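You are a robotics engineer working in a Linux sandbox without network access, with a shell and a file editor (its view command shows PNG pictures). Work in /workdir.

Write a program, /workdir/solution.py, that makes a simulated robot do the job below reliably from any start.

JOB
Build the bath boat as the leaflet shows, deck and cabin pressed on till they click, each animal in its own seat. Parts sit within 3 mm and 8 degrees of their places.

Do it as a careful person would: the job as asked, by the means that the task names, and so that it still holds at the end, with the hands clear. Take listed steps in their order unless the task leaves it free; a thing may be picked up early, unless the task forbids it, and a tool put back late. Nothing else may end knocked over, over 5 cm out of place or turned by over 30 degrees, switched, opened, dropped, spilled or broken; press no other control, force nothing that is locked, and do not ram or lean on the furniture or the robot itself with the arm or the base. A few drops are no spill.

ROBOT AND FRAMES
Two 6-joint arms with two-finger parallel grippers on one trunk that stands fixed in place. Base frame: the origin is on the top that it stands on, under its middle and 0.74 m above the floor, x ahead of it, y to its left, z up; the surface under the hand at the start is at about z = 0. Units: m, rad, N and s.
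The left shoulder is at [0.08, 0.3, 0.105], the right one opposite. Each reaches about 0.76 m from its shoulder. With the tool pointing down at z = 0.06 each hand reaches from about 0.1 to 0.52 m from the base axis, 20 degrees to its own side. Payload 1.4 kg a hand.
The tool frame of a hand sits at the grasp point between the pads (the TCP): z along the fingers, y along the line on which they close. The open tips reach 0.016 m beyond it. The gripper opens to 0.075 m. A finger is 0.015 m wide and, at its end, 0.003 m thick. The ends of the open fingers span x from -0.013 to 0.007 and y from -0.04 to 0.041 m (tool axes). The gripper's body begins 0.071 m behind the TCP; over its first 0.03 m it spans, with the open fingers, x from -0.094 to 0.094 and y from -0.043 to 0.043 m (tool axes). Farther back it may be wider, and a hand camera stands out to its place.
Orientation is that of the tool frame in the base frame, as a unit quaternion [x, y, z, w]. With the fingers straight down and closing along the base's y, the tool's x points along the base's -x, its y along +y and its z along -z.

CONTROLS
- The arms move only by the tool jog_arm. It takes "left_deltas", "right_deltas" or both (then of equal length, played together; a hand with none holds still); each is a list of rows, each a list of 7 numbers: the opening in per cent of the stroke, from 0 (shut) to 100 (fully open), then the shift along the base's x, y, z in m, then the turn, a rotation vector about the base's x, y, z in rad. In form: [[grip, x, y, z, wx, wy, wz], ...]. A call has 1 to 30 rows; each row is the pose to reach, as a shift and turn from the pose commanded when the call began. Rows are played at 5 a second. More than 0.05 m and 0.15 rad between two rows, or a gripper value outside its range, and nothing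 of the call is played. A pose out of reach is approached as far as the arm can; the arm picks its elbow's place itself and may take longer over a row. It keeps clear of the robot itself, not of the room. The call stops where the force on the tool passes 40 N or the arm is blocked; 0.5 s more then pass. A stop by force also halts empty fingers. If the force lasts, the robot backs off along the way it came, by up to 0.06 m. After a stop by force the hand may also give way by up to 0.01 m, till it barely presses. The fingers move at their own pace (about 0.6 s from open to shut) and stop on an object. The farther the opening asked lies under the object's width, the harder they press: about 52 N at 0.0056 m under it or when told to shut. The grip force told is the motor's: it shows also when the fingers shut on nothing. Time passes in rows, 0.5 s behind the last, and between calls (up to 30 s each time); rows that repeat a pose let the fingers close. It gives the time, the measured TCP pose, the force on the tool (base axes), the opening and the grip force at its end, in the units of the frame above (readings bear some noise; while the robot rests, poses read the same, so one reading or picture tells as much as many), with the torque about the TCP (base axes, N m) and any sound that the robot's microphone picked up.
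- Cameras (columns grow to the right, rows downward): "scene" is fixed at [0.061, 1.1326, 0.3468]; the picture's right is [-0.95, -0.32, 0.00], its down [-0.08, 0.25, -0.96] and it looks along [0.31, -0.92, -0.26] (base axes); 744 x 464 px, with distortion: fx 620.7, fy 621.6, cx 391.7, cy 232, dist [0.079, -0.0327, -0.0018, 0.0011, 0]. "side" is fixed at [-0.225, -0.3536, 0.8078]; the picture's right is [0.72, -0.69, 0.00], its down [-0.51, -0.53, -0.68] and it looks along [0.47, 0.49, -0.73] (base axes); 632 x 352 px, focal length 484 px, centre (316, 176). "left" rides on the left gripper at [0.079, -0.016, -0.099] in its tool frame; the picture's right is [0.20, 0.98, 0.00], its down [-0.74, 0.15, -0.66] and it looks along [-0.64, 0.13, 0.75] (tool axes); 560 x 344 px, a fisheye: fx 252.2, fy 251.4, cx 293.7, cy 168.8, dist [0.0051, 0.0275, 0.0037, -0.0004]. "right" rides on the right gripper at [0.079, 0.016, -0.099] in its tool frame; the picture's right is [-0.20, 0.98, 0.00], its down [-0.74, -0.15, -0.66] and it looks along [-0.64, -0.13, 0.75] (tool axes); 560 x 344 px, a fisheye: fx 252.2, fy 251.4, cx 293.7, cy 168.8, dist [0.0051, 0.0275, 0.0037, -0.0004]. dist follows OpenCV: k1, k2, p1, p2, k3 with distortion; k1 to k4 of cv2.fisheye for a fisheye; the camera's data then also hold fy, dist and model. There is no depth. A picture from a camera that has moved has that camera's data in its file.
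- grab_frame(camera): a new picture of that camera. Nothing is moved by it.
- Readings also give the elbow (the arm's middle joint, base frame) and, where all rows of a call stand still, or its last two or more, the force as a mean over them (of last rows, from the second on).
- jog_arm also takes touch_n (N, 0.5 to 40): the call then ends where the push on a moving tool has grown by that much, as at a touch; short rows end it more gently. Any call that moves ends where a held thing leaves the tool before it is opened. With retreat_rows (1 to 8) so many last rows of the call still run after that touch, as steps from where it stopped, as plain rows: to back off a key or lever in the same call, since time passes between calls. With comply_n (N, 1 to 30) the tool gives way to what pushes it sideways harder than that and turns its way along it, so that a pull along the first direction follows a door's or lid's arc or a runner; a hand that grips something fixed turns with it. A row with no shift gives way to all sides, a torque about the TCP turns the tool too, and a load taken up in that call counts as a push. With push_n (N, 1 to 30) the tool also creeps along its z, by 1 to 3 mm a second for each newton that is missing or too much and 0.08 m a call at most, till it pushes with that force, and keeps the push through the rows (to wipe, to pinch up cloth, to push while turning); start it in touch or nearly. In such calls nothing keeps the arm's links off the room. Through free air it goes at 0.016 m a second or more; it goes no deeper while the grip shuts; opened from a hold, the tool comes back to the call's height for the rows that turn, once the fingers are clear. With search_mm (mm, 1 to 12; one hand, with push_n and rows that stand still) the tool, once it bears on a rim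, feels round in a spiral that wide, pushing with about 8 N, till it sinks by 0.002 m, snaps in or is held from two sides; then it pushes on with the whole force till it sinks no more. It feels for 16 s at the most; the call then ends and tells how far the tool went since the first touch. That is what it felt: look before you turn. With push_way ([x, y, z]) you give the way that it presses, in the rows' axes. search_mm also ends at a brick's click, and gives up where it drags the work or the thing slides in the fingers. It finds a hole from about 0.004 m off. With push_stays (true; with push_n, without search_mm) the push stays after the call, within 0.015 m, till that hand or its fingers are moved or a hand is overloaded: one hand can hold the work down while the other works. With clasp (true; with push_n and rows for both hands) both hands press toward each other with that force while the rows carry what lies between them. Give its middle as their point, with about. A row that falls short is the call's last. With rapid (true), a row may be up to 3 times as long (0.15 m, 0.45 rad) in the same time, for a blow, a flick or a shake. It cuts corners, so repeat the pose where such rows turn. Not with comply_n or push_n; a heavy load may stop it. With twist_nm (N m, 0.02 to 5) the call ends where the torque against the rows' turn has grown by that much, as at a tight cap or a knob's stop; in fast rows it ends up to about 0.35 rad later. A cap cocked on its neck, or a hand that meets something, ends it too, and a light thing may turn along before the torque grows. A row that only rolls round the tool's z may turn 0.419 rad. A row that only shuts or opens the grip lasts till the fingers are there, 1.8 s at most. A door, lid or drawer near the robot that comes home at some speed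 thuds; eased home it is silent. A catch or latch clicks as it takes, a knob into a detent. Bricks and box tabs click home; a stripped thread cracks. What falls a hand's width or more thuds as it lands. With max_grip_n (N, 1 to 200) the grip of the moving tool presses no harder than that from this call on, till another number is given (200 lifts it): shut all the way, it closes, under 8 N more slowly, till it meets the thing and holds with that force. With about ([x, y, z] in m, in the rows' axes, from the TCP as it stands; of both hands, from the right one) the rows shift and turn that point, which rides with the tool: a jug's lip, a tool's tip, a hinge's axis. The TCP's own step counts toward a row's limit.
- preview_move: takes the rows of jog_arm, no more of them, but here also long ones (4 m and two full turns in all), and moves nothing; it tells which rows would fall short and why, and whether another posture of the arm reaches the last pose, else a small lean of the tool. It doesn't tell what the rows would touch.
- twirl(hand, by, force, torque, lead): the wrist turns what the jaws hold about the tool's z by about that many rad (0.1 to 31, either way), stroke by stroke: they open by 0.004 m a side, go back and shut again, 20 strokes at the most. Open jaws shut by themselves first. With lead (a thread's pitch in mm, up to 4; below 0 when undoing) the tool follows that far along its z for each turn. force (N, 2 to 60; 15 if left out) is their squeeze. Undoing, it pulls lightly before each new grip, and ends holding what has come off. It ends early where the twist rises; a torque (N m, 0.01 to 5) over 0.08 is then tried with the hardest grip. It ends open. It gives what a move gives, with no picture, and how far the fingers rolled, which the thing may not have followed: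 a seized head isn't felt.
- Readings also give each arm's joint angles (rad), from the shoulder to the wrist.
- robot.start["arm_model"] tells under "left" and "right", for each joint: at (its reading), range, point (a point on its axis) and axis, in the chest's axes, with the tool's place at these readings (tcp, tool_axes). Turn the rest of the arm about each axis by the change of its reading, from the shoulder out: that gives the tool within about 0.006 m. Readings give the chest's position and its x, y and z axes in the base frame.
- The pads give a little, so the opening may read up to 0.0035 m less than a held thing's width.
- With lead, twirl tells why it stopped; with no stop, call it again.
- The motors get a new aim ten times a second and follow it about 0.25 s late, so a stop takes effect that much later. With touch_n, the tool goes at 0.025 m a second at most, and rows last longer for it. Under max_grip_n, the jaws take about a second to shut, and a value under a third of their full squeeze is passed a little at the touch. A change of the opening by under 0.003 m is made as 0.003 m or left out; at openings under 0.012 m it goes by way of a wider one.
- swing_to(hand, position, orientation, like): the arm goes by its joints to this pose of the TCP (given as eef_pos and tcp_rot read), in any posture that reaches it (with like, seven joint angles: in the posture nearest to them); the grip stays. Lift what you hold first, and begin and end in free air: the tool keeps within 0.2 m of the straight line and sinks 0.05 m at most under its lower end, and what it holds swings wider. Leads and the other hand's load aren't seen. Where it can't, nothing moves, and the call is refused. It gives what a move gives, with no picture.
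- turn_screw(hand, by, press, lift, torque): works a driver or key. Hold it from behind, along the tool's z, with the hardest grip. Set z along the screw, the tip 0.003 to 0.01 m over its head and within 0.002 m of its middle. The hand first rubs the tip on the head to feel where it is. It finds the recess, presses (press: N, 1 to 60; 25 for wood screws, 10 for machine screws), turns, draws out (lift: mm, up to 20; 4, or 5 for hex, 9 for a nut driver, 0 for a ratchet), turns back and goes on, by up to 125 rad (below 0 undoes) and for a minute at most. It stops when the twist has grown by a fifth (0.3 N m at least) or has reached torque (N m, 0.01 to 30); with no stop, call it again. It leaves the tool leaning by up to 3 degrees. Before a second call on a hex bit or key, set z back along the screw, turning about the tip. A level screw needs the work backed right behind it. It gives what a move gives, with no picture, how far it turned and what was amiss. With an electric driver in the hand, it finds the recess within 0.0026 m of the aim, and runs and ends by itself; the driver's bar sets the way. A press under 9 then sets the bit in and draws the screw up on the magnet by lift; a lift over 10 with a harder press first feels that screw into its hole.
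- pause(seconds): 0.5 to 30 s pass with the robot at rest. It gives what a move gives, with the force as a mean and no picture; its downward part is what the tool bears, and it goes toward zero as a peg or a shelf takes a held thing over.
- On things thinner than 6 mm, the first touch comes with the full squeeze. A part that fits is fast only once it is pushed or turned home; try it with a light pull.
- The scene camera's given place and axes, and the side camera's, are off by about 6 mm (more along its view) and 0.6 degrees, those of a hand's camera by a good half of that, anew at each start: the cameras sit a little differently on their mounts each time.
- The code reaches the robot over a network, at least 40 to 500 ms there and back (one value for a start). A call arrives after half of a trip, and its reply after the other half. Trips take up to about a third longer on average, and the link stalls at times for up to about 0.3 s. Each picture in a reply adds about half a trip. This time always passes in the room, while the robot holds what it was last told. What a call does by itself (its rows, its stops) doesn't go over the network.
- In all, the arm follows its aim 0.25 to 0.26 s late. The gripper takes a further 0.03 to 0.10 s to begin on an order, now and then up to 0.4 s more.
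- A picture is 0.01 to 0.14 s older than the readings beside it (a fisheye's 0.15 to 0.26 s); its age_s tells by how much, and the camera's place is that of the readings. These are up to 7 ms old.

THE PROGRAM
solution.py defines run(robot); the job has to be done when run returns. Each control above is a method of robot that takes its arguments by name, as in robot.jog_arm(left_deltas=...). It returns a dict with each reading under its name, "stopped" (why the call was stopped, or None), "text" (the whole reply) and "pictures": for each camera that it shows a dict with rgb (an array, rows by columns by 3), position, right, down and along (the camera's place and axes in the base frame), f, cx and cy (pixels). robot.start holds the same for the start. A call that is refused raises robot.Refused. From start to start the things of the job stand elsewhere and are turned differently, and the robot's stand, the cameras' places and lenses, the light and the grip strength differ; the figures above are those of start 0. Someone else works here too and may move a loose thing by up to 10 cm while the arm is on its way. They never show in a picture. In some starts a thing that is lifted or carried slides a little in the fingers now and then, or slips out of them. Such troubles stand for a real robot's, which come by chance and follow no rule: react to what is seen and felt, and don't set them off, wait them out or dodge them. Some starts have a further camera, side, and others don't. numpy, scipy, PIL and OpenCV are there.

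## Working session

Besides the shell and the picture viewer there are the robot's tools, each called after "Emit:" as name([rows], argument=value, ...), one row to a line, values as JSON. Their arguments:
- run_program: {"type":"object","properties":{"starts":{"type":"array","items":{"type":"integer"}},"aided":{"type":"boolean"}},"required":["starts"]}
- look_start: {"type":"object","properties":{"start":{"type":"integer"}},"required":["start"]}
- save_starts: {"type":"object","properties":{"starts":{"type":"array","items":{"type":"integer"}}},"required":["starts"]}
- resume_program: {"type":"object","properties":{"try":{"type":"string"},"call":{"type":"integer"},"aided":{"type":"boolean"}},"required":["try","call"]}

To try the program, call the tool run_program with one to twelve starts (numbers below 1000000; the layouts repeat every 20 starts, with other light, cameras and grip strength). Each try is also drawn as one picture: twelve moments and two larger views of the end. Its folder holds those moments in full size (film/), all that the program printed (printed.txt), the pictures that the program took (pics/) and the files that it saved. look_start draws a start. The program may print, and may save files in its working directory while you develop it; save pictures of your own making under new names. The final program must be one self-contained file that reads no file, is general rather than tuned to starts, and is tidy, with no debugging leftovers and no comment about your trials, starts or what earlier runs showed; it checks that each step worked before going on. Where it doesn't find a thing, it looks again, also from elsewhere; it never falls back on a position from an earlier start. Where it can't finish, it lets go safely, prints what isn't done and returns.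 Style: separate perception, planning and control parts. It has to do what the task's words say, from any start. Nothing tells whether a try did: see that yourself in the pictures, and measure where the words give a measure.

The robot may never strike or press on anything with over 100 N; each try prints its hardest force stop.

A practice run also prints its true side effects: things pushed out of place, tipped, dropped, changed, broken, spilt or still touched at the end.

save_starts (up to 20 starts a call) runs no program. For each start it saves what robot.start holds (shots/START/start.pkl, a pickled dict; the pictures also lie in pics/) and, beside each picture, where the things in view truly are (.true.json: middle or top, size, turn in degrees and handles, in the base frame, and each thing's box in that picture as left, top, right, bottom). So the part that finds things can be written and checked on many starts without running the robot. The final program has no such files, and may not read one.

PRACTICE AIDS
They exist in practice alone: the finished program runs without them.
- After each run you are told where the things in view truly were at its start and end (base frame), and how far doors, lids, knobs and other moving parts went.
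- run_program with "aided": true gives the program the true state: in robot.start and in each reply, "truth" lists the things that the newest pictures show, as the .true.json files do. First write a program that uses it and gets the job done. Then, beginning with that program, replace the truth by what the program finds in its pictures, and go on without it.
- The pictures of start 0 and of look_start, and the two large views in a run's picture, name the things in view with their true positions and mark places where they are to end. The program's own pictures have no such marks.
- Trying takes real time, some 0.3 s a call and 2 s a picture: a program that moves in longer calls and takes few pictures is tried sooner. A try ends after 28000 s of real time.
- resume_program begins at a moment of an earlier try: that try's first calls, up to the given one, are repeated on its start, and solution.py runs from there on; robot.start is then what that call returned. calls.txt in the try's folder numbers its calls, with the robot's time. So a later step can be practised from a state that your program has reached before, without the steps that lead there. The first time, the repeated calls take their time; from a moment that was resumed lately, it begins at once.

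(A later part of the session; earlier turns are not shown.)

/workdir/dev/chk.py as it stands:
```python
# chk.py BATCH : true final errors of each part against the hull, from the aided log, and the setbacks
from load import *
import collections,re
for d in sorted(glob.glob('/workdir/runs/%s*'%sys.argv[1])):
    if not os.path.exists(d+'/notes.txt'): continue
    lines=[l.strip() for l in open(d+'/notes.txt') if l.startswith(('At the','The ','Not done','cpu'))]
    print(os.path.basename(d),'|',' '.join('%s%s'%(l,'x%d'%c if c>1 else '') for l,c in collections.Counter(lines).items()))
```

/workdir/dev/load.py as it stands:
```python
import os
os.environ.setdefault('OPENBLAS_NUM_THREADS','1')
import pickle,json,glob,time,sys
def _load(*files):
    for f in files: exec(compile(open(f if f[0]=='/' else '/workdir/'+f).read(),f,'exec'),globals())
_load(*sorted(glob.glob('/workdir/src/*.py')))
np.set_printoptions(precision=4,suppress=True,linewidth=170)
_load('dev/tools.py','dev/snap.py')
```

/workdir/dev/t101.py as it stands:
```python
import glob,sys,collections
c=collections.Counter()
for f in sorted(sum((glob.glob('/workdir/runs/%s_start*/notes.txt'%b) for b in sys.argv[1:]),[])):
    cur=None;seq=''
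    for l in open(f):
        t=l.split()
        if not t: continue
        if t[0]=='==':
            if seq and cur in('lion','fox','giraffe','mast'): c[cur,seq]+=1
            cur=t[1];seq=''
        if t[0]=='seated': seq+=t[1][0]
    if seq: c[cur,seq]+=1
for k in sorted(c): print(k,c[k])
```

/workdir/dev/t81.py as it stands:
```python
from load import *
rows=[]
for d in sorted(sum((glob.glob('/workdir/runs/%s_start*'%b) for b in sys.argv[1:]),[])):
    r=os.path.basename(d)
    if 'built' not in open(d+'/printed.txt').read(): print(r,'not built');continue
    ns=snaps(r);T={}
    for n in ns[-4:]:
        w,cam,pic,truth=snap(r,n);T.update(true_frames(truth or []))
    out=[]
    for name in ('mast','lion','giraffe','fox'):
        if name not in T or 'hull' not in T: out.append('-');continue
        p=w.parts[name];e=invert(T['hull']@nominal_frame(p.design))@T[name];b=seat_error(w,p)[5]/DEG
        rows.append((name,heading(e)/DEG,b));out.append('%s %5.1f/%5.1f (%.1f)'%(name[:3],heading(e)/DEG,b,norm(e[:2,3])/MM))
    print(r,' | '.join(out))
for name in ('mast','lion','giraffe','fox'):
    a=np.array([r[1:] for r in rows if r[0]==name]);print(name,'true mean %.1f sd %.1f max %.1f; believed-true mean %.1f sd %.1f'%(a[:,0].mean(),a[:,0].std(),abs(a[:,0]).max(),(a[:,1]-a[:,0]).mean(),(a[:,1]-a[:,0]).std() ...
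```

Emit:
run_program(starts=[240,241,242,243,244,245], aided=true)

```text
start 240: the program ran to its end; ended at 1210 s after 485 calls; force stops 0; side effects: none; picture: runs/046_start240/film.png
truly, at the start (base frame, m): boat hull middle [0.333, 0.373, 0.02], turned 91.0 degrees; ballast weight middle [0.497, 0.14, 0.008], turned 137.0 degrees; paddle wheel middle [0.303, 0.645, 0.022], turned -134.0 degrees; wheel hood middle [0.299, -0.211, 0.008], turned 70.0 degrees; cabin roof middle [0.13, 0.501, 0.012], turned -113.0 degrees; boat funnel middle [0.415, 0.322, 0.017], turned -146.0 degrees; boat funnel middle [0.244, 0.216, 0.017], turned 137.0 degrees; flag mast middle [0.14, 0.248, 0.034], turned 21.0 degrees; toy lifebuoy middle [0.445, 0.228, 0.005], turned 14.0 degrees; toy lion middle [0.367, 0.022, 0.026], turned 24.0 degrees; toy giraffe middle [0.371, 0.17, 0.035], turned -10.0 degrees; toy fox middle [0.434, -0.014, 0.027], turned 153.0 degrees; boat deck middle [0.476, 0.501, 0.013], turned -92.0 degrees; boat cabin middle [0.462, -0.08, 0.017], turned 89.0 degrees; boat leaflet middle [0.66, 0.348, 0.133], turned -90.0 degrees
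truly, at the end (base frame, m): boat hull middle [0.224, 0.022, 0.02], turned 61.0 degrees; ballast weight middle [0.228, 0.031, 0.012], turned 61.0 degrees; paddle wheel middle [0.173, -0.073, 0.03], turned 62.0 degrees; wheel hood middle [0.173, -0.072, 0.053], turned -119.0 degrees; cabin roof middle [0.205, -0.012, 0.085], turned 61.0 degrees; boat funnel middle [0.195, -0.031, 0.102], turned 157.0 degrees; boat funnel middle [0.216, 0.007, 0.102], turned 103.0 degrees; flag mast middle [0.202, -0.019, 0.119], turned 60.0 degrees; toy lifebuoy middle [0.275, 0.115, 0.05], turned -14.0 degrees; toy lion middle [0.254, 0.077, 0.071], turned 60.0 degrees; toy giraffe middle [0.216, 0.053, 0.08], turned 61.0 degrees; toy fox middle [0.255, 0.033, 0.072], turned 60.0 degrees; boat deck middle [0.224, 0.022, 0.048], turned 61.0 degrees; boat cabin middle [0.206, -0.012, 0.062], turned 61.0 degrees
The boat is built.
cpu 203 calls 485 rss 518

start 241: the program ran to its end; ended at 1806 s after 736 calls; force stops 0; side effects: none; picture: runs/046_start241/film.png
truly, at the start (base frame, m): boat hull middle [0.331, -0.112, 0.02], turned -45.0 degrees; ballast weight middle [0.529, -0.089, 0.008], turned -106.0 degrees; paddle wheel middle [0.109, -0.049, 0.022], turned -33.0 degrees; wheel hood middle [0.506, -0.292, 0.008], turned 61.0 degrees; cabin roof middle [0.124, -0.171, 0.012], turned 108.0 degrees; boat funnel middle [0.701, -0.123, 0.017], turned -94.0 degrees; boat funnel middle [0.536, -0.205, 0.017], turned 84.0 degrees; flag mast middle [0.243, -0.144, 0.034], turned -120.0 degrees; toy lifebuoy middle [0.194, -0.229, 0.005], turned 129.0 degrees; toy lion middle [0.613, -0.288, 0.026], turned -46.0 degrees; toy giraffe middle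 [0.428, -0.094, 0.035], turned 112.0 degrees; toy fox middle [0.299, -0.282, 0.027], turned -2.0 degrees; boat deck middle [0.278, 0.119, 0.013], turned -44.0 degrees; boat cabin middle [0.484, -0.434, 0.017], turned -104.0 degrees; boat leaflet middle [0.559, 0.094, 0.133], turned -46.0 degrees
truly, at the end (base frame, m): boat hull middle [0.247, -0.004, 0.02], turned -30.0 degrees; ballast weight middle [0.256, -0.01, 0.012], turned 150.0 degrees; paddle wheel middle [0.154, 0.049, 0.03], turned -30.0 degrees; wheel hood middle [0.154, 0.049, 0.053], turned 150.0 degrees; cabin roof middle [0.213, 0.015, 0.085], turned 151.0 degrees; boat funnel middle [0.233, 0.004, 0.102], turned -123.0 degrees; boat funnel middle [0.194, 0.025, 0.102], turned 143.0 degrees; flag mast middle [0.206, 0.018, 0.119], turned -29.0 degrees; toy lifebuoy middle [0.339, -0.056, 0.05], turned 159.0 degrees; toy lion middle [0.302, -0.035, 0.071], turned -29.0 degrees; toy giraffe middle [0.279, 0.002, 0.08], turned -34.0 degrees; toy fox middle [0.258, -0.035, 0.072], turned -27.0 degrees; boat deck middle [0.247, -0.004, 0.048], turned -30.0 degrees; boat cabin middle [0.214, 0.015, 0.062], turned 151.0 degrees
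The boat is built.
cpu 260 calls 736 rss 495

start 242: the program ran to its end; ended at 1099 s after 555 calls; force stops 0; side effects: none; picture: runs/046_start242/film.png
truly, at the start (base frame, m): boat hull middle [0.404, 0.106, 0.02], turned -137.0 degrees; ballast weight middle [0.405, -0.226, 0.008], turned 57.0 degrees; paddle wheel middle [0.553, 0.272, 0.022], turned -70.0 degrees; wheel hood middle [0.167, -0.088, 0.008], turned -40.0 degrees; cabin roof middle [0.336, 0.412, 0.012], turned 22.0 degrees; boat funnel middle [0.263, 0.24, 0.017], turned -4.0 degrees; boat funnel middle [0.33, -0.263, 0.017], turned -159.0 degrees; flag mast middle [0.344, 0.196, 0.034], turned -164.0 degrees; toy lifebuoy middle [0.383, 0.34, 0.005], turned 139.0 degrees; toy lion middle [0.166, 0.098, 0.026], turned -119.0 degrees; toy giraffe middle [0.207, -0.004, 0.035], turned 135.0 degrees; toy fox middle [0.186, 0.155, 0.027], turned 176.0 degrees; boat deck middle [0.627, 0.15, 0.013], turned -134.0 degrees; boat cabin middle [0.438, -0.062, 0.017], turned 83.0 degrees; boat leaflet middle [0.656, -0.079, 0.133], turned -133.0 degrees
truly, at the end (base frame, m): boat hull middle [0.322, -0.049, 0.02], turned 75.0 degrees; ballast weight middle [0.324, -0.039, 0.012], turned 75.0 degrees; paddle wheel middle [0.293, -0.153, 0.03], turned -105.0 degrees; wheel hood middle [0.293, -0.153, 0.053], turned -105.0 degrees; cabin roof middle [0.312, -0.086, 0.085], turned -105.0 degrees; boat funnel middle [0.317, -0.064, 0.102], turned -77.0 degrees; boat funnel middle [0.306, -0.107, 0.102], turned -125.0 degrees; flag mast middle [0.31, -0.094, 0.119], turned 76.0 degrees; toy lifebuoy middle [0.349, 0.054, 0.05], turned 135.0 degrees; toy lion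 middle [0.338, 0.013, 0.071], turned 75.0 degrees; toy giraffe middle [0.307, -0.021, 0.08], turned 75.0 degrees; toy fox middle [0.349, -0.031, 0.072], turned 73.0 degrees; boat deck middle [0.321, -0.05, 0.048], turned 75.0 degrees; boat cabin middle [0.312, -0.086, 0.062], turned 75.0 degrees
The boat is built.
cpu 211 calls 555 rss 480

start 243: the program ran to its end; ended at 4660 s after 2275 calls; force stops 1, the hardest at 40 N; side effects: none; picture: runs/046_start243/film.png
truly, at the start (base frame, m): boat hull middle [0.394, 0.159, 0.02], turned -135.0 degrees; ballast weight middle [0.337, -0.009, 0.008], turned 22.0 degrees; paddle wheel middle [0.412, 0.343, 0.022], turned 143.0 degrees; wheel hood middle [0.216, -0.045, 0.008], turned 22.0 degrees; cabin roof middle [0.303, 0.27, 0.012], turned 108.0 degrees; boat funnel middle [0.464, 0.008, 0.017], turned -88.0 degrees; boat funnel middle [0.421, 0.031, 0.017], turned 15.0 degrees; flag mast middle [0.217, 0.111, 0.034], turned -112.0 degrees; toy lifebuoy middle [0.589, 0.392, 0.005], turned -26.0 degrees; toy lion middle [0.029, -0.161, 0.026], turned -112.0 degrees; toy giraffe middle [0.288, -0.158, 0.035], turned -113.0 degrees; toy fox middle [0.23, 0.232, 0.027], turned -176.0 degrees; boat deck middle [0.613, 0.209, 0.013], turned -135.0 degrees; boat cabin middle [0.125, 0.1, 0.017], turned 1.0 degrees; boat leaflet middle [0.601, -0.033, 0.133], turned -135.0 degrees
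truly, at the end (base frame, m): boat hull middle [0.395, 0.162, 0.02], turned -135.0 degrees; ballast weight middle [0.388, 0.154, 0.012], turned 45.0 degrees; paddle wheel middle [0.471, 0.238, 0.03], turned -135.0 degrees; wheel hood middle [0.47, 0.238, 0.053], turned 45.0 degrees; cabin roof middle [0.423, 0.19, 0.085], turned -135.0 degrees; boat funnel middle [0.407, 0.175, 0.102], turned -76.0 degrees; boat funnel middle [0.438, 0.206, 0.102], turned -47.0 degrees; flag mast middle [0.428, 0.196, 0.119], turned -136.0 degrees; toy lifebuoy middle [0.321, 0.086, 0.05], turned -75.0 degrees; toy lion middle [0.351, 0.117, 0.071], turned -135.0 degrees; toy giraffe middle [0.393, 0.13, 0.08], turned -136.0 degrees; toy fox middle [0.363, 0.16, 0.072], turned -133.0 degrees; boat deck middle [0.396, 0.162, 0.048], turned -135.0 degrees; boat cabin middle [0.423, 0.189, 0.062], turned 45.0 degrees
The boat is built.
cpu 599 calls 2275 rss 498

start 244: the program ran to its end; ended at 1094 s after 533 calls; force stops 0; side effects: none; picture: runs/046_start244/film.png
truly, at the start (base frame, m): boat hull middle [0.377, 0.138, 0.02], turned -131.0 degrees; ballast weight middle [0.254, 0.252, 0.008], turned -139.0 degrees; paddle wheel middle [0.537, 0.391, 0.022], turned -84.0 degrees; wheel hood middle [0.204, 0.028, 0.008], turned 59.0 degrees; cabin roof middle [0.344, 0.403, 0.012], turned 134.0 degrees; boat funnel middle [0.263, 0.189, 0.017], turned 62.0 degrees; boat funnel middle [0.105, -0.124, 0.017], turned 48.0 degrees; flag mast middle [0.447, 0.308, 0.034], turned -141.0 degrees; toy lifebuoy middle [0.37, 0.322, 0.005], turned 106.0 degrees; toy lion middle [0.311, -0.195, 0.026], turned -113.0 degrees; toy giraffe middle [0.087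, 0.108, 0.035], turned 62.0 degrees; toy fox middle [0.257, -0.132, 0.027], turned -19.0 degrees; boat deck middle [0.613, 0.209, 0.013], turned -135.0 degrees; boat cabin middle [0.29, -0.062, 0.017], turned -153.0 degrees; boat leaflet middle [0.612, -0.02, 0.133], turned -135.0 degrees
truly, at the end (base frame, m): boat hull middle [0.34, 0.152, 0.02], turned 90.0 degrees; ballast weight middle [0.34, 0.162, 0.012], turned 90.0 degrees; paddle wheel middle [0.34, 0.044, 0.03], turned -90.0 degrees; wheel hood middle [0.34, 0.045, 0.053], turned 90.0 degrees; cabin roof middle [0.339, 0.113, 0.085], turned 90.0 degrees; boat funnel middle [0.339, 0.091, 0.102], turned 50.0 degrees; boat funnel middle [0.339, 0.135, 0.102], turned -95.0 degrees; flag mast middle [0.34, 0.105, 0.119], turned 92.0 degrees; toy lifebuoy middle [0.339, 0.258, 0.05], turned 105.0 degrees; toy lion middle [0.34, 0.215, 0.071], turned 91.0 degrees; toy giraffe middle [0.319, 0.176, 0.08], turned 89.0 degrees; toy fox middle [0.362, 0.176, 0.072], turned 88.0 degrees; boat deck middle [0.34, 0.151, 0.048], turned 90.0 degrees; boat cabin middle [0.34, 0.113, 0.062], turned 90.0 degrees
The boat is built.
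cpu 189 calls 533 rss 378

start 245: the program ran to its end; ended at 1160 s after 515 calls; force stops 0; side effects: none; picture: runs/046_start245/film.png
truly, at the start (base frame, m): boat hull middle [0.259, 0.146, 0.02], turned -43.0 degrees; ballast weight middle [0.303, -0.117, 0.008], turned -96.0 degrees; paddle wheel middle [0.267, 0.489, 0.022], turned -116.0 degrees; wheel hood middle [0.173, -0.188, 0.008], turned -44.0 degrees; cabin roof middle [0.505, 0.173, 0.012], turned 121.0 degrees; boat funnel middle [0.389, 0.238, 0.017], turned 62.0 degrees; boat funnel middle [0.226, 0.036, 0.017], turned -17.0 degrees; flag mast middle [0.034, -0.143, 0.034], turned 25.0 degrees; toy lifebuoy middle [0.348, 0.204, 0.005], turned 97.0 degrees; toy lion middle [0.41, 0.187, 0.026], turned 104.0 degrees; toy giraffe middle [0.47, 0.078, 0.035], turned 178.0 degrees; toy fox middle [0.086, -0.024, 0.027], turned 84.0 degrees; boat deck middle [0.589, 0.36, 0.013], turned -16.0 degrees; boat cabin middle [0.174, -0.05, 0.017], turned 11.0 degrees; boat leaflet middle [0.616, -0.026, 0.133], turned -132.0 degrees
truly, at the end (base frame, m): boat hull middle [0.294, 0.075, 0.02], turned -60.0 degrees; ballast weight middle [0.299, 0.065, 0.012], turned -60.0 degrees; paddle wheel middle [0.24, 0.167, 0.03], turned 120.0 degrees; wheel hood middle [0.239, 0.166, 0.053], turned 121.0 degrees; cabin roof middle [0.274, 0.108, 0.085], turned 120.0 degrees; boat funnel middle [0.262, 0.127, 0.102], turned 24.0 degrees; boat funnel middle [0.285, 0.089, 0.102], turned 27.0 degrees; flag mast middle [0.27, 0.115, 0.119], turned -59.0 degrees; toy lifebuoy middle [0.348, -0.016, 0.05], turned 75.0 degrees; toy lion middle [0.327, 0.021, 0.071], turned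 -60.0 degrees; toy giraffe middle [0.325, 0.065, 0.08], turned -58.0 degrees; toy fox middle [0.288, 0.043, 0.072], turned -60.0 degrees; boat deck middle [0.294, 0.075, 0.048], turned -59.0 degrees; boat cabin middle [0.274, 0.108, 0.062], turned -60.0 degrees
The boat is built.
cpu 213 calls 515 rss 383
```

```bash
cd /workdir/dev; python3 chk.py 046; grep -c "in doubt" ../runs/046*/notes.txt; grep -h "in doubt" ../runs/046*/notes.txt | sort | uniq -c; python3 t101.py 046; python3 t81.py 046; grep -n "^ *==\|^At the\|^The " ../runs/046_start243/notes.txt | cut -c1-200
```

```text
046_start240 | At the hull: the hull isn't seen where it was. The boat is built. cpu 203 calls 485 rss 518
046_start241 | At the fore funnel: no grasp is in reach.x4 At the fore funnel: a pose is out of reach. The giraffe has left its seat. The boat is built. cpu 260 calls 736 rss 495
046_start242 | At the hull: the hull has slipped out. The boat is built. cpu 211 calls 555 rss 480
046_start243 | At the deck: the left arm was stopped. At the aft funnel: the aft funnel doesn't go in. At the mast: the mast doesn't go in.x3 At the lion: the fingers missed the lion.x6 At the lion: the right arm fell short.x12 At the lion: the fingers don't get to the lion.x2 At the lion: the left arm fell short.x5 At the lion: the left arm finds no way. At the giraffe: the fingers don't get to the giraffe.x5 At the giraffe: the giraffe doesn't go in.x2 At the giraffe: the giraffe doesn't sit right. The boat is built. cpu 599 calls 2275 rss 498
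046_start244 | The boat is built. cpu 189 calls 533 rss 378
046_start245 | At the deck: the deck has slipped out. At the fox: the fox doesn't sit right. The boat is built. cpu 213 calls 515 rss 383
../runs/046_start240/notes.txt:0
../runs/046_start241/notes.txt:0
../runs/046_start242/notes.txt:0
../runs/046_start243/notes.txt:1
../runs/046_start244/notes.txt:0
../runs/046_start245/notes.txt:0
      1     in doubt giraffe
('fox', 'TFT') 1
('fox', 'TT') 5
('fox', 'TTTT') 1
('giraffe', 'TT') 7
('giraffe', 'TTTT') 1
('lion', 'TT') 6
('mast', 'TT') 6
046_start240 mas  -1.0/ -0.2 (0.8) | lio  -1.0/ -1.2 (2.5) | gir  -0.0/ -0.6 (1.9) | fox  -1.0/ -3.0 (1.5)
046_start241 mas   1.0/  0.5 (1.3) | lio   1.0/  0.9 (2.1) | gir  -4.0/ -3.8 (0.4) | fox   3.0/  1.7 (1.1)
046_start242 mas   1.0/  2.6 (0.2) | lio   0.0/ -0.0 (1.2) | gir   0.0/ -1.3 (2.0) | fox  -2.0/ -1.5 (1.7)
046_start243 mas  -1.0/ -1.2 (1.1) | lio  -0.0/  0.4 (2.3) | gir  -1.0/ -0.4 (1.1) | fox   2.0/  0.6 (2.1)
046_start244 mas   2.0/  2.4 (0.4) | lio   1.0/  0.5 (2.1) | gir  -1.0/ -1.2 (1.2) | fox  -2.0/ -3.2 (2.1)
046_start245 mas   1.0/  0.5 (0.6) | lio   0.0/ -0.5 (2.4) | gir   2.0/  1.9 (1.0) | fox   0.0/ -0.9 (1.4)
mast true mean 0.5 sd 1.1 max 2.0; believed-true mean 0.3 sd 0.8
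lion true mean 0.2 sd 0.7 max 1.0; believed-true mean -0.1 sd 0.3
giraffe true mean -0.7 sd 1.8 max 4.0; believed-true mean -0.2 sd 0.6
fox true mean -0.0 sd 1.9 max 3.0; believed-true mean -1.1 sd 0.8
9:    == hull None None
10:    == ballast ballast l w17 tilt0 r0.40 c0.4
38:    == wheel wheel l w42 tilt0 r0.34 c0.1
67:    == deck deck l w52 tilt30 r0.56 c3.6
82:At the deck: the left arm was stopped.
84:    == deck deck l w52 tilt40 r0.57 c5.4
119:    == hood hood l w52 tilt0 r0.37 c0.2
150:    == cabin cabin l w48 tilt0 r0.21 c0.1
251:    == roof roof l w54 tilt10 r0.22 c0.9
350:    == aft funnel aft funnel l w18 tilt10 r0.44 c0.1
513:At the aft funnel: the aft funnel doesn't go in.
515:    == aft funnel aft funnel l w18 tilt13 r0.37 c2.0 via(0.17,-0.05)
520:    == aft funnel aft funnel l w18 tilt10 r0.37 c0.5
572:    == fore funnel fore funnel l w18 tilt30 r0.49 c1.1
602:    == mast mast l w7 tilt20 r0.24 c1.0
771:At the mast: the mast doesn't go in.
773:    == mast mast l w7 tilt21 r0.36 c2.4 via(0.22,0.33)
779:    == mast mast l w7 tilt20 r0.15 c2.0
953:At the mast: the mast doesn't go in.
955:    == mast mast l w7 tilt21 r0.38 c2.4 via(0.25,0.35)
960:    == mast mast l w7 tilt20 r0.18 c3.0
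1134:At the mast: the mast doesn't go in.
1136:    == mast mast l w7 tilt21 r0.37 c2.4 via(0.17,0.15)
1141:    == mast mast r w7 tilt55 r0.46 c3.4
1277:    == lifebuoy lifebuoy l w32 tilt20 r0.51 c0.7
1312:    == lion lion l w35 tilt45 r0.46 c7.4 via(0.17,-0.07)
1324:At the lion: the fingers missed the lion.
1326:    == lion lion r w24 tilt30 r0.14 c6.6 via(0.25,-0.05)
1331:At the lion: the right arm fell short.
1333:    == lion lion l w35 tilt40 r0.45 c6.4 via(0.20,-0.02)
1347:At the lion: the fingers don't get to the lion.
1349:    == lion lion r w24 tilt20 r0.14 c6.6 via(0.20,-0.07)
1354:At the lion: the right arm fell short.
1356:    == lion lion l w35 tilt40 r0.46 c7.4 via(0.22,-0.05)
1370:At the lion: the fingers don't get to the lion.
1372:    == lion lion r w35 tilt0 r0.15 c7.4 via(0.25,-0.05)
1377:At the lion: the right arm fell short.
1379:    == lion lion l w35 tilt40 r0.46 c8.1 via(0.25,-0.05)
1394:At the lion: the fingers missed the lion.
1396:    == lion lion r w24 tilt10 r0.14 c8.5 via(0.25,-0.05)
1401:At the lion: the right arm fell short.
1407:    == lion lion l w35 tilt40 r0.46 c8.9 via(0.25,-0.05)
1412:At the lion: the left arm fell short.
1414:    == lion lion l w24 tilt40 r0.46 c9.8 via(0.20,0.33)
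1416:At the lion: the left arm fell short.
1418:    == lion lion r w24 tilt20 r0.14 c11.7 via(0.20,-0.07)
1423:At the lion: the right arm fell short.
1425:    == lion lion l w35 tilt45 r0.46 c12.0 via(0.20,0.00)
1427:At the lion: the left arm fell short.
1429:    == lion lion r w35 tilt0 r0.14 c13.0 via(0.25,-0.05)
1434:At the lion: the right arm fell short.
1436:    == lion lion r w24 tilt30 r0.14 c13.9 via(0.17,-0.15)
1441:At the lion: the right arm fell short.
1443:    == lion lion l w35 tilt40 r0.46 c15.8 via(0.17,0.03)
1458:At the lion: the fingers missed the lion.
1460:    == lion lion r w24 tilt30 r0.14 c15.2 via(0.25,-0.05)
1465:At the lion: the right arm fell short.
1467:    == lion lion r w24 tilt20 r0.14 c16.3 via(0.20,-0.07)
1472:At the lion: the right arm fell short.
1474:    == lion lion l w35 tilt40 r0.46 c16.8 via(0.17,0.03)
1489:At the lion: the fingers missed the lion.
1498:    == lion lion r w24 tilt30 r0.14 c11.0 via(0.10,0.13)
1503:At the lion: the right arm fell short.
1505:    == lion lion l w35 tilt40 r0.46 c17.7 via(0.20,0.00)
1520:At the lion: the fingers missed the lion.
1522:    == lion lion l w24 tilt40 r0.46 c18.6 via(0.20,0.33)
1523:At the lion: the left arm finds no way.
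1525:    == lion lion l w35 tilt40 r0.46 c18.6 via(0.20,0.00)
1540:At the lion: the fingers missed the lion.
1542:    == lion lion r w24 tilt40 r0.14 c12.6 via(0.17,0.00)
1547:At the lion: the right arm fell short.
1549:    == lion lion l w24 tilt50 r0.46 c17.8 via(0.22,0.33)
1554:At the lion: the left arm fell short.
1556:    == lion lion r w24 tilt20 r0.14 c18.0 via(0.20,-0.07)
1561:At the lion: the right arm fell short.
1563:    == lion lion l w24 tilt30 r0.46 c16.0 via(0.15,0.13)
1566:At the lion: the left arm fell short.
1568:    == lion lion l w24 tilt60 r0.46 c10.9 via(0.52,0.38)
1592:    == lion lion l w24 tilt0 r0.45 c4.3
1627:    == giraffe giraffe l w24 tilt20 r0.50 c0.7
1641:At the giraffe: the fingers don't get to the giraffe.
1643:    == giraffe giraffe l w24 tilt20 r0.50 c1.7
1657:At the giraffe: the fingers don't get to the giraffe.
1659:    == giraffe giraffe l w24 tilt20 r0.50 c2.6
1673:At the giraffe: the fingers don't get to the giraffe.
1675:    == giraffe giraffe l w24 tilt20 r0.50 c3.0
1690:At the giraffe: the fingers don't get to the giraffe.
1692:    == giraffe giraffe r w24 tilt0 r0.29 c3.3 via(0.25,-0.10)
1710:    == giraffe giraffe l w24 tilt10 r0.43 c2.2
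1724:At the giraffe: the fingers don't get to the giraffe.
1726:    == giraffe giraffe r w24 tilt40 r0.29 c2.9
1894:At the giraffe: the giraffe doesn't go in.
1896:    == giraffe giraffe r w24 tilt40 r0.56 c2.6 via(0.15,0.13)
1901:    == giraffe giraffe l w24 tilt10 r0.18 c2.7
2081:At the giraffe: the giraffe doesn't go in.
2083:    == giraffe giraffe l w24 tilt12 r0.36 c3.6 via(0.25,-0.10)
2088:    == giraffe giraffe r w24 tilt40 r0.29 c2.8
2151:At the giraffe: the giraffe doesn't sit right.
2153:    == giraffe giraffe l w24 tilt10 r0.35 c3.6
2186:    == fox fox l w24 tilt20 r0.16 c2.2
2239:The boat is built.
```

```bash
cd /workdir/dev; sed -n 1,150p ../runs/046_start243/notes.txt | cut -c1-220; cat rel.py
```

```text
    #0 s t0 4.9s fits:lea4
    #0 s t0 2.2s fits:lea5
    #0 r t0 2.8s fits:gir4,fun6,fun6 DENIED leaflet NEW aft funnel,giraffe,fore funnel
    #0 l t0 3.0s fits:fun6,fun5,lea3,whe4,lif4 NEW wheel,lifebuoy
    #2 l t19 3.0s fits:fun4,fun5,lea8,hoo6,bal5,mas5 NEW mast,ballast,hood
    #4 l t25 4.1s fits:whe4,mas5,lif3,hul4,dec4,roo6,cab4,fox5 NEW deck,roof,hull,cabin,fox
    #6 r t34 3.4s fits:hoo5,hul3,dec5,gir4,bal6,fun6,fun6,lea3,lio6 NEW lion
    berth 18.0 82 [16.5 18.  18.1]
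    == hull None None
    == ballast ballast l w17 tilt0 r0.40 c0.4
    #10 l t60 2.7s fits:hul3,bal5,roo4,mas7,fun6,fox5,whe5
    overrun [-1. -1. -1. -2.  0. -0.] [ 1.  1.  1. -1.  1.  1.] [0.8 -0.2 0.6 | -0.1 -0.2 0.0]
    #12 l t66 1.6s fits:hul3,bal5,roo4,fun6,mas7,whe5,fox6
    pick error [2.7 0.3 19.2 | 0.2 0.3 0.0]
    overrun [ 1. -1. -5.  5.  3.  2.] [ 1.  1.  1. -1.  1.  1.] [0.4 -0.3 1.5 | 0.1 -0.2 0.1]
    #14 l t70 0.7s fits:hul3,bal5,roo4,mas6,fun7,whe5,fox7
    pick error [0.4 0.6 1.6 | 0.1 0.3 0.0]
    width 0.0172 0.017
    #17 l t74 0.3s fits:hul3,bal4,roo4,fun7,whe5,mas7,fox7,lea3
    in hand [-0.1 0.1 1.2 | -0.3 -0.1 0.3]
    #19 l t77 0.9s fits:hul3,dec4,roo5,bal4,fox5,fun3,fun5,lea2
    overrun [-2.  1.  6. -9.  7. -2.] [ 1.  1.  1. -1.  1.  1.] [0.9 1.6 -2.1 | 0.3 -0.3 -0.0]
    #21 l t81 0.3s fits:hul3,roo5,dec4,bal4,fox5,fun3,fun5
    overrun [-0. -0. -2.  5.  5. -1.] [ 1.  1.  1. -1.  1.  1.] [-0.3 1.2 0.4 | 0.3 0.1 -0.0]
    #23 l t84 0.2s fits:hul3,roo5,dec4,bal4,fox5,fun4,fun5
    hover [-1.0 -1.3 3.2 | -0.3 0.3 -0.0] [0.4 0.5 0.4 | 0.7 0.7 0.9]
    overrun [-2.  0.  1. -1.  2.  1.] [ 1.  1.  1. -1.  1.  1.] [0.2 0.9 -0.4 | 0.1 -0.0 0.1]
    #25 l t88 0.2s fits:hul3,roo5,dec5,bal4,fox5,fun4,fun5
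    hover [-1.0 -1.0 2.4 | -0.2 0.2 0.1] [0.4 0.4 0.4 | 0.7 0.7 0.9]
    overrun [ 3.  4. -5.  4.  2. -2.] [ 1.  1.  1. -1.  1.  1.] [0.0 -0.6 0.1 | 0.2 0.1 -0.3]
    #27 l t92 0.2s fits:hul3,roo5,dec4,bal4,fox5,fun4,fun5
    hover [0.2 0.3 2.9 | -0.2 0.1 -0.3] [0.4 0.4 0.4 | 0.7 0.7 0.9]
    #30 l t97 0.2s fits:hul3,roo5,bal4,dec5,fun4,fox5,fun5
    enter [0.8 -0.4 -4.6 | -0.0 0.2 -0.0] 3.01
    home [1.3 0.6 -0.2 | 0.1 0.3 -0.2] 3.62 
    #36 l t104 0.5s fits:hul3,bal5,dec3,roo5,fox5,fun5,fun2
    seated True [1.6 -0.1 0.2 | 0.1 0.7 0.0]
    == wheel wheel l w42 tilt0 r0.34 c0.1
    #39 l t114 0.6s fits:hul3,bal5,whe5,roo5,fun5,fun5,lif5,lea5
    overrun [ 3. -4.  2. -4.  5. -3.] [ 1.  1.  1. -1.  1.  1.] [0.6 0.0 0.8 | 0.3 -0.3 -0.3]
    #41 l t118 0.2s fits:hul3,bal5,whe5,roo5,fun5,fun5,lif4,lea4
    pick error [0.7 1.3 24.7 | 0.5 0.1 0.7]
    overrun [ 0.  1. -2.  1.  5.  1.] [ 1.  1.  1. -1.  1.  1.] [0.3 0.8 0.5 | 0.3 -0.0 0.0]
    #43 l t122 0.4s fits:hul4,bal5,whe5,roo4,fun5,fun5,lif5,lea6
    pick error [0.2 0.3 0.1 | 0.2 0.1 0.1]
    width 0.041 0.042
    #46 l t125 0.2s fits:hul3,bal5,whe5,roo5,lif5,fun5,fun6,lea5
    in hand [0.3 -0.1 -0.4 | 0.4 0.1 -0.0]
    #48 l t129 0.2s fits:dec3,whe4,hul3,roo5,lif4
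    overrun [-2.  2.  1.  2.  5. -2.] [ 1.  1.  1. -1.  1.  1.] [-0.6 1.8 -1.1 | 0.3 0.2 0.0]
    recovered deck [-2.7 2.4 -3.1 | 0.3 0.5 0.2]
    #50 l t132 0.5s fits:dec4,whe4,roo5,lif4
    overrun [ 1. -3.  1. -4.  4.  0.] [ 1.  1.  1. -1.  1.  1.] [0.8 0.2 0.5 | 0.2 -0.3 -0.0]
    #52 l t136 0.3s fits:dec4,hul3,whe4,roo5,lif5
    hover [-1.4 1.3 3.4 | 0.1 0.3 -0.0] [0.4 0.4 0.3 | 0.5 0.5 0.3]
    overrun [ 3. -4.  2. -3.  3.  4.] [ 1.  1.  1. -1.  1.  1.] [0.2 -0.9 0.7 | 0.2 -0.3 0.1]
    #54 l t140 0.2s fits:dec4,hul3,whe4,roo5,lif6
    hover [0.2 1.0 3.6 | 0.1 0.2 0.0] [0.4 0.4 0.3 | 0.5 0.5 0.3]
    overrun [-1. -3.  4. -3.  0.  2.] [ 1.  1.  1. -1.  1.  1.] [-0.1 0.4 0.1 | 0.0 -0.1 0.2]
    #56 l t144 0.2s fits:dec4,hul3,whe4,roo5,lif5
    hover [-0.2 -0.3 2.7 | -0.0 0.1 0.1] [0.4 0.4 0.3 | 0.5 0.5 0.3]
    #59 l t149 0.2s fits:dec4,hul3,whe4,roo5
    enter [-0.2 0.4 -4.8 | -0.1 -0.1 0.1] 1.41
    home [-0.1 0.8 0.4 | -0.1 -0.2 0.0] 3.1 
    #64 l t155 0.2s fits:dec4,hul3,whe4,roo5,lif4
    seated True [0.0 0.9 1.2 | 0.2 0.2 -0.1]
    == deck deck l w52 tilt30 r0.56 c3.6
    recovered fore funnel [7.1 -7.2 3.0 | -0.4 -0.1 -0.2]
    #67 l t165 0.5s fits:fun6 DENIED deck
    overrun [ 1. -2. 13. -3.  8.  1.] [ 1.  1.  1. -1.  1.  1.] [-1.8 0.7 -3.1 | 0.4 0.5 0.2]
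    recovered fore funnel [-3.1 7.2 -0.6 | 0.1 -0.0 -7.7]
    #69 l t168 0.3s fits:dec5,fun6,lea2
    pick error [6.4 2.9 26.2 | 0.2 0.8 0.4]
    overrun [ -1.  12. -20.   6.   1.  -3.] [ 1.  1. -1. -1.  1.  1.] [1.9 1.0 -0.7 | 0.1 -0.2 -0.0]
    recovered deck [4.0 -0.5 1.2 | -0.2 0.0 -0.0]
    #71 l t172 0.2s fits:dec4,lea5
    pick error [0.6 1.7 2.1 | 0.7 0.6 0.4]
    overrun [ -1.   4. -20.   4.   1.  -3.] [ 1.  1. -1. -1.  1.  1.] [2.6 0.5 3.6 | 0.1 -0.7 -0.1]
    recovered deck [4.8 -0.4 1.7 | -0.1 0.1 -0.0]
    #73 l t176 0.3s fits:dec4,lea5
    pick error [0.8 0.8 3.3 | 0.5 0.5 0.3]
At the deck: the left arm was stopped.
    mishap 
    == deck deck l w52 tilt40 r0.57 c5.4
    #80 l t190 0.3s fits:fun6 DENIED deck
    overrun [ -1. -20.   8. -20.   9.   8.] [ 1.  1. -1. -1.  1.  1.] [3.3 1.7 9.4 | 0.2 -1.6 0.7]
    recovered deck [-8.7 0.3 -0.8 | -0.3 0.2 -0.1]
    #82 l t193 0.3s fits:dec4
    pick error [15.0 11.1 33.5 | 2.0 1.3 0.6]
    overrun [  3. -13.  10. -16.  -0.   1.] [ 1.  1. -1. -1.  1.  1.] [1.8 -1.5 5.2 | -0.0 -1.1 -0.1]
    #84 l t197 0.2s fits:dec4
    pick error [5.3 0.4 2.8 | 0.6 0.9 0.5]
    overrun [ 2. -2.  0.  8.  2.  1.] [ 1.  1. -1. -1.  1.  1.] [-1.7 -0.9 0.4 | 0.1 0.4 0.0]
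    #86 l t202 0.2s fits:dec4
    pick error [0.0 2.3 0.6 | 0.2 0.2 0.1]
    width 0.0509 0.0516
    #89 l t206 0.3s fits:dec4
    in hand [0.1 -0.1 0.7 | -0.3 -0.1 0.0]
    #91 l t210 1.1s fits:dec4,gir4,lea4
    #93 l t213 0.6s fits:dec3,hul3,whe4,fun6,gir4,fun6,lea3
    overrun [  8. -20. -18.   6.  20.   4.] [ 1.  1.  1. -1.  1.  1.] [3.7 -0.4 11.7 | 0.4 -1.8 0.4]
    #96 l t218 0.5s fits:dec4,hul3,whe3,bal4,gir4,lea4
    overrun [ -3. -11.   4.   2.   6.  -2.] [ 1.  1.  1. -1.  1.  1.] [-0.6 2.2 1.8 | 0.3 -0.4 0.3]
    #98 l t222 0.4s fits:dec4,hul3,whe4,gir4,lea4
    hover [0.1 -2.1 4.3 | -0.0 0.5 0.2] [0.4 0.3 0.2 | 0.1 0.2 0.2]
    overrun [-3. -1. -0.  1. -1. -5.] [ 1.  1.  1. -1.  1.  1.] [0.2 1.0 0.3 | 0.1 -0.1 -0.1]
    #100 l t225 0.4s fits:dec3,hul3,whe4,gir4,lea4
    hover [-0.5 -0.8 3.3 | -0.1 0.1 0.1] [0.3 0.3 0.2 | 0.1 0.2 0.2]
    shift hull 2.6 0.45 0.48 [-0.2 0.5 1.3 | -0.8 0.6 -0.7]
    #103 l t231 0.4s fits:hul4,whe4,dec4,gir4,fun3,lea5
    enter [1.2 0.1 -4.0 | 0.0 1.0 0.7] 2.94
    home [2.0 1.3 0.8 | 0.0 0.8 0.6] 3.76 
    press 8 [2.8 0.2 -0.4 | -0.3 0.8 0.6] [0.97, -0.2, 8.0] [0.08, 0.21, 0.04] 
    press 13 [2.8 -2.5 -2.0 | -0.6 0.5 1.0] [2.82, 0.0, 14.47] [0.03, 0.46, -0.13] 
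    press 18 [5.4 -4.4 -4.4 | -0.9 0.1 1.1] [3.51, -0.26, 16.95] [-0.22, 0.44, -0.04] 
    press 23 [7.0 -5.7 -6.9 | -1.2 -0.1 1.2] [3.66, -0.89, 19.53] [-0.11, 0.01, 0.06] snap
    #112 l t244 0.8s fits:dec4,hul4,whe4,gir5,fun4,lif5,fun5,lea4
    seated True [1.0 -1.0 1.5 | 0.1 0.1 0.4]
    == hood hood l w52 tilt0 r0.37 c0.2
    #117 l t259 1.1s fits:hoo5,dec5,hul4,lio7,gir6,fun6,fun6,lea3
    overrun [  1. -20.  -4.   2.  20. -14.] [ 1.  1.  1. -1.  1.  1.] [3.9 0.0 8.1 | -0.7 -1.6 -0.8]
    #119 l t263 0.3s fits:hoo5,hul3,dec5,lio7,gir6,fun6,fun6
    pick error [3.3 3.6 35.4 | 1.4 2.2 0.4]
    overrun [  2. -10. -17.  15.  11.   0.] [ 1.  1.  1. -1.  1.  1.] [1.5 -1.6 7.7 | -0.4 -0.8 -0.1]
    #121 l t267 0.3s fits:hoo5,hul3,lio6,fun6,fun6,lea5
    pick error [1.7 1.0 7.4 | 0.7 0.7 0.0]
    overrun [  1. -14.  12.  -3.   4.   2.] [ 1.  1.  1. -1.  1.  1.] [-0.4 1.7 2.4 | -0.2 -0.3 0.1]
    #123 l t271 0.2s fits:hoo5,hul4,lio6,fun6,fun6,lea5
    pick error [1.7 0.1 2.2 | 0.3 0.3 0.1]
    overrun [-1. -2.  1. -4. -1. -4.] [ 1.  1.  1. -1.  1.  1.] [0.7 -0.8 0.6 | -0.3 -0.1 -0.2]
    #125 l t275 0.3s fits:hoo5,hul3,lio6,fun6,fun6,lea5
    pick error [1.0 0.4 0.3 | 0.0 0.4 0.2]
    width 0.0512 0.0518
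    #128 l t278 0.3s fits:hoo5,hul3,lio6,fun6,fun6,gir6,lea4
    in hand [0.0 0.9 0.2 | 0.4 -0.1 -0.0]
    #130 l t282 0.3s fits:dec4,hoo6,fun6,lif5,fun6,gir7,lea5
    overrun [ -0. -11. -20.   9.   8. -13.] [ 1. -1.  1. -1.  1.  1.] [2.9 1.3 9.3 | 0.2 -1.4 -0.7]
    #132 l t286 0.3s fits:dec3,hoo5,fun6,lif5,fun6,gir7,lea5
    overrun [  3.  -3. -11.   4.   3.  -4.] [ 1. -1.  1. -1.  1.  1.] [1.7 -0.7 3.7 | 0.1 -0.6 -0.4]
    #134 l t289 0.3s fits:dec4,hoo6,fun6,lif5,fun6,gir7,lea4
    hover [-0.7 1.9 6.3 | 0.5 0.5 -0.3] [0.3 0.3 0.3 | 0.3 0.3 0.2]
    overrun [ 0. -7.  2. -3.  3. -3.] [ 1. -1.  1. -1.  1.  1.] [0.7 0.5 2.2 | 0.1 -0.5 -0.2]
    #136 l t293 0.3s fits:dec4,hoo6,fun6,lif5,fun6,gir7,lea4
    hover [-0.7 0.4 5.1 | 0.4 0.4 -0.2] [0.3 0.3 0.3 | 0.3 0.3 0.2]
    #139 l t298 0.3s fits:dec4,hoo6,fun6,lif5,fun7,gir7,lea4
    enter [-0.0 0.1 -3.4 | 0.1 0.3 0.1] 0.71
    home [0.5 -0.1 1.8 | 0.1 0.5 -0.0] 1.62 
    #144 l t305 0.5s fits:dec3,hoo6,fun6,lif5,fun6,gir7,lea4
    seated True [0.9 -0.4 2.2 | -1.9 0.9 0.3]
    == cabin cabin l w48 tilt0 r0.21 c0.1
# rel.py RUN PART a b : true and believed pose of a part against its seat
from load import *
r,name=sys.argv[1:3];a,b=map(int,sys.argv[3:5])
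for n in snaps(r):
    if a<=n<=b:
        w,cam,pic,truth=snap(r,n);p=w.parts[name];T=true_frames(truth or [])
        if 'hull' not in T or name not in T: print(n,'-');continue
        h=T['hull'];e=invert(h@nominal_frame(p.design))@T[name];tu=p.design.turns or 1
        print(n,cam[0],'true [%.1f %.1f %.1f | %.0f]'%(*(e[:3,3]/MM),wrap(heading(e)*tu)/tu/DEG),'believed before',show6(seat_error(w,p)),'hull',(h[:3,3]/MM).round(),round(heading(h)/DEG),'held'*p.held)
```

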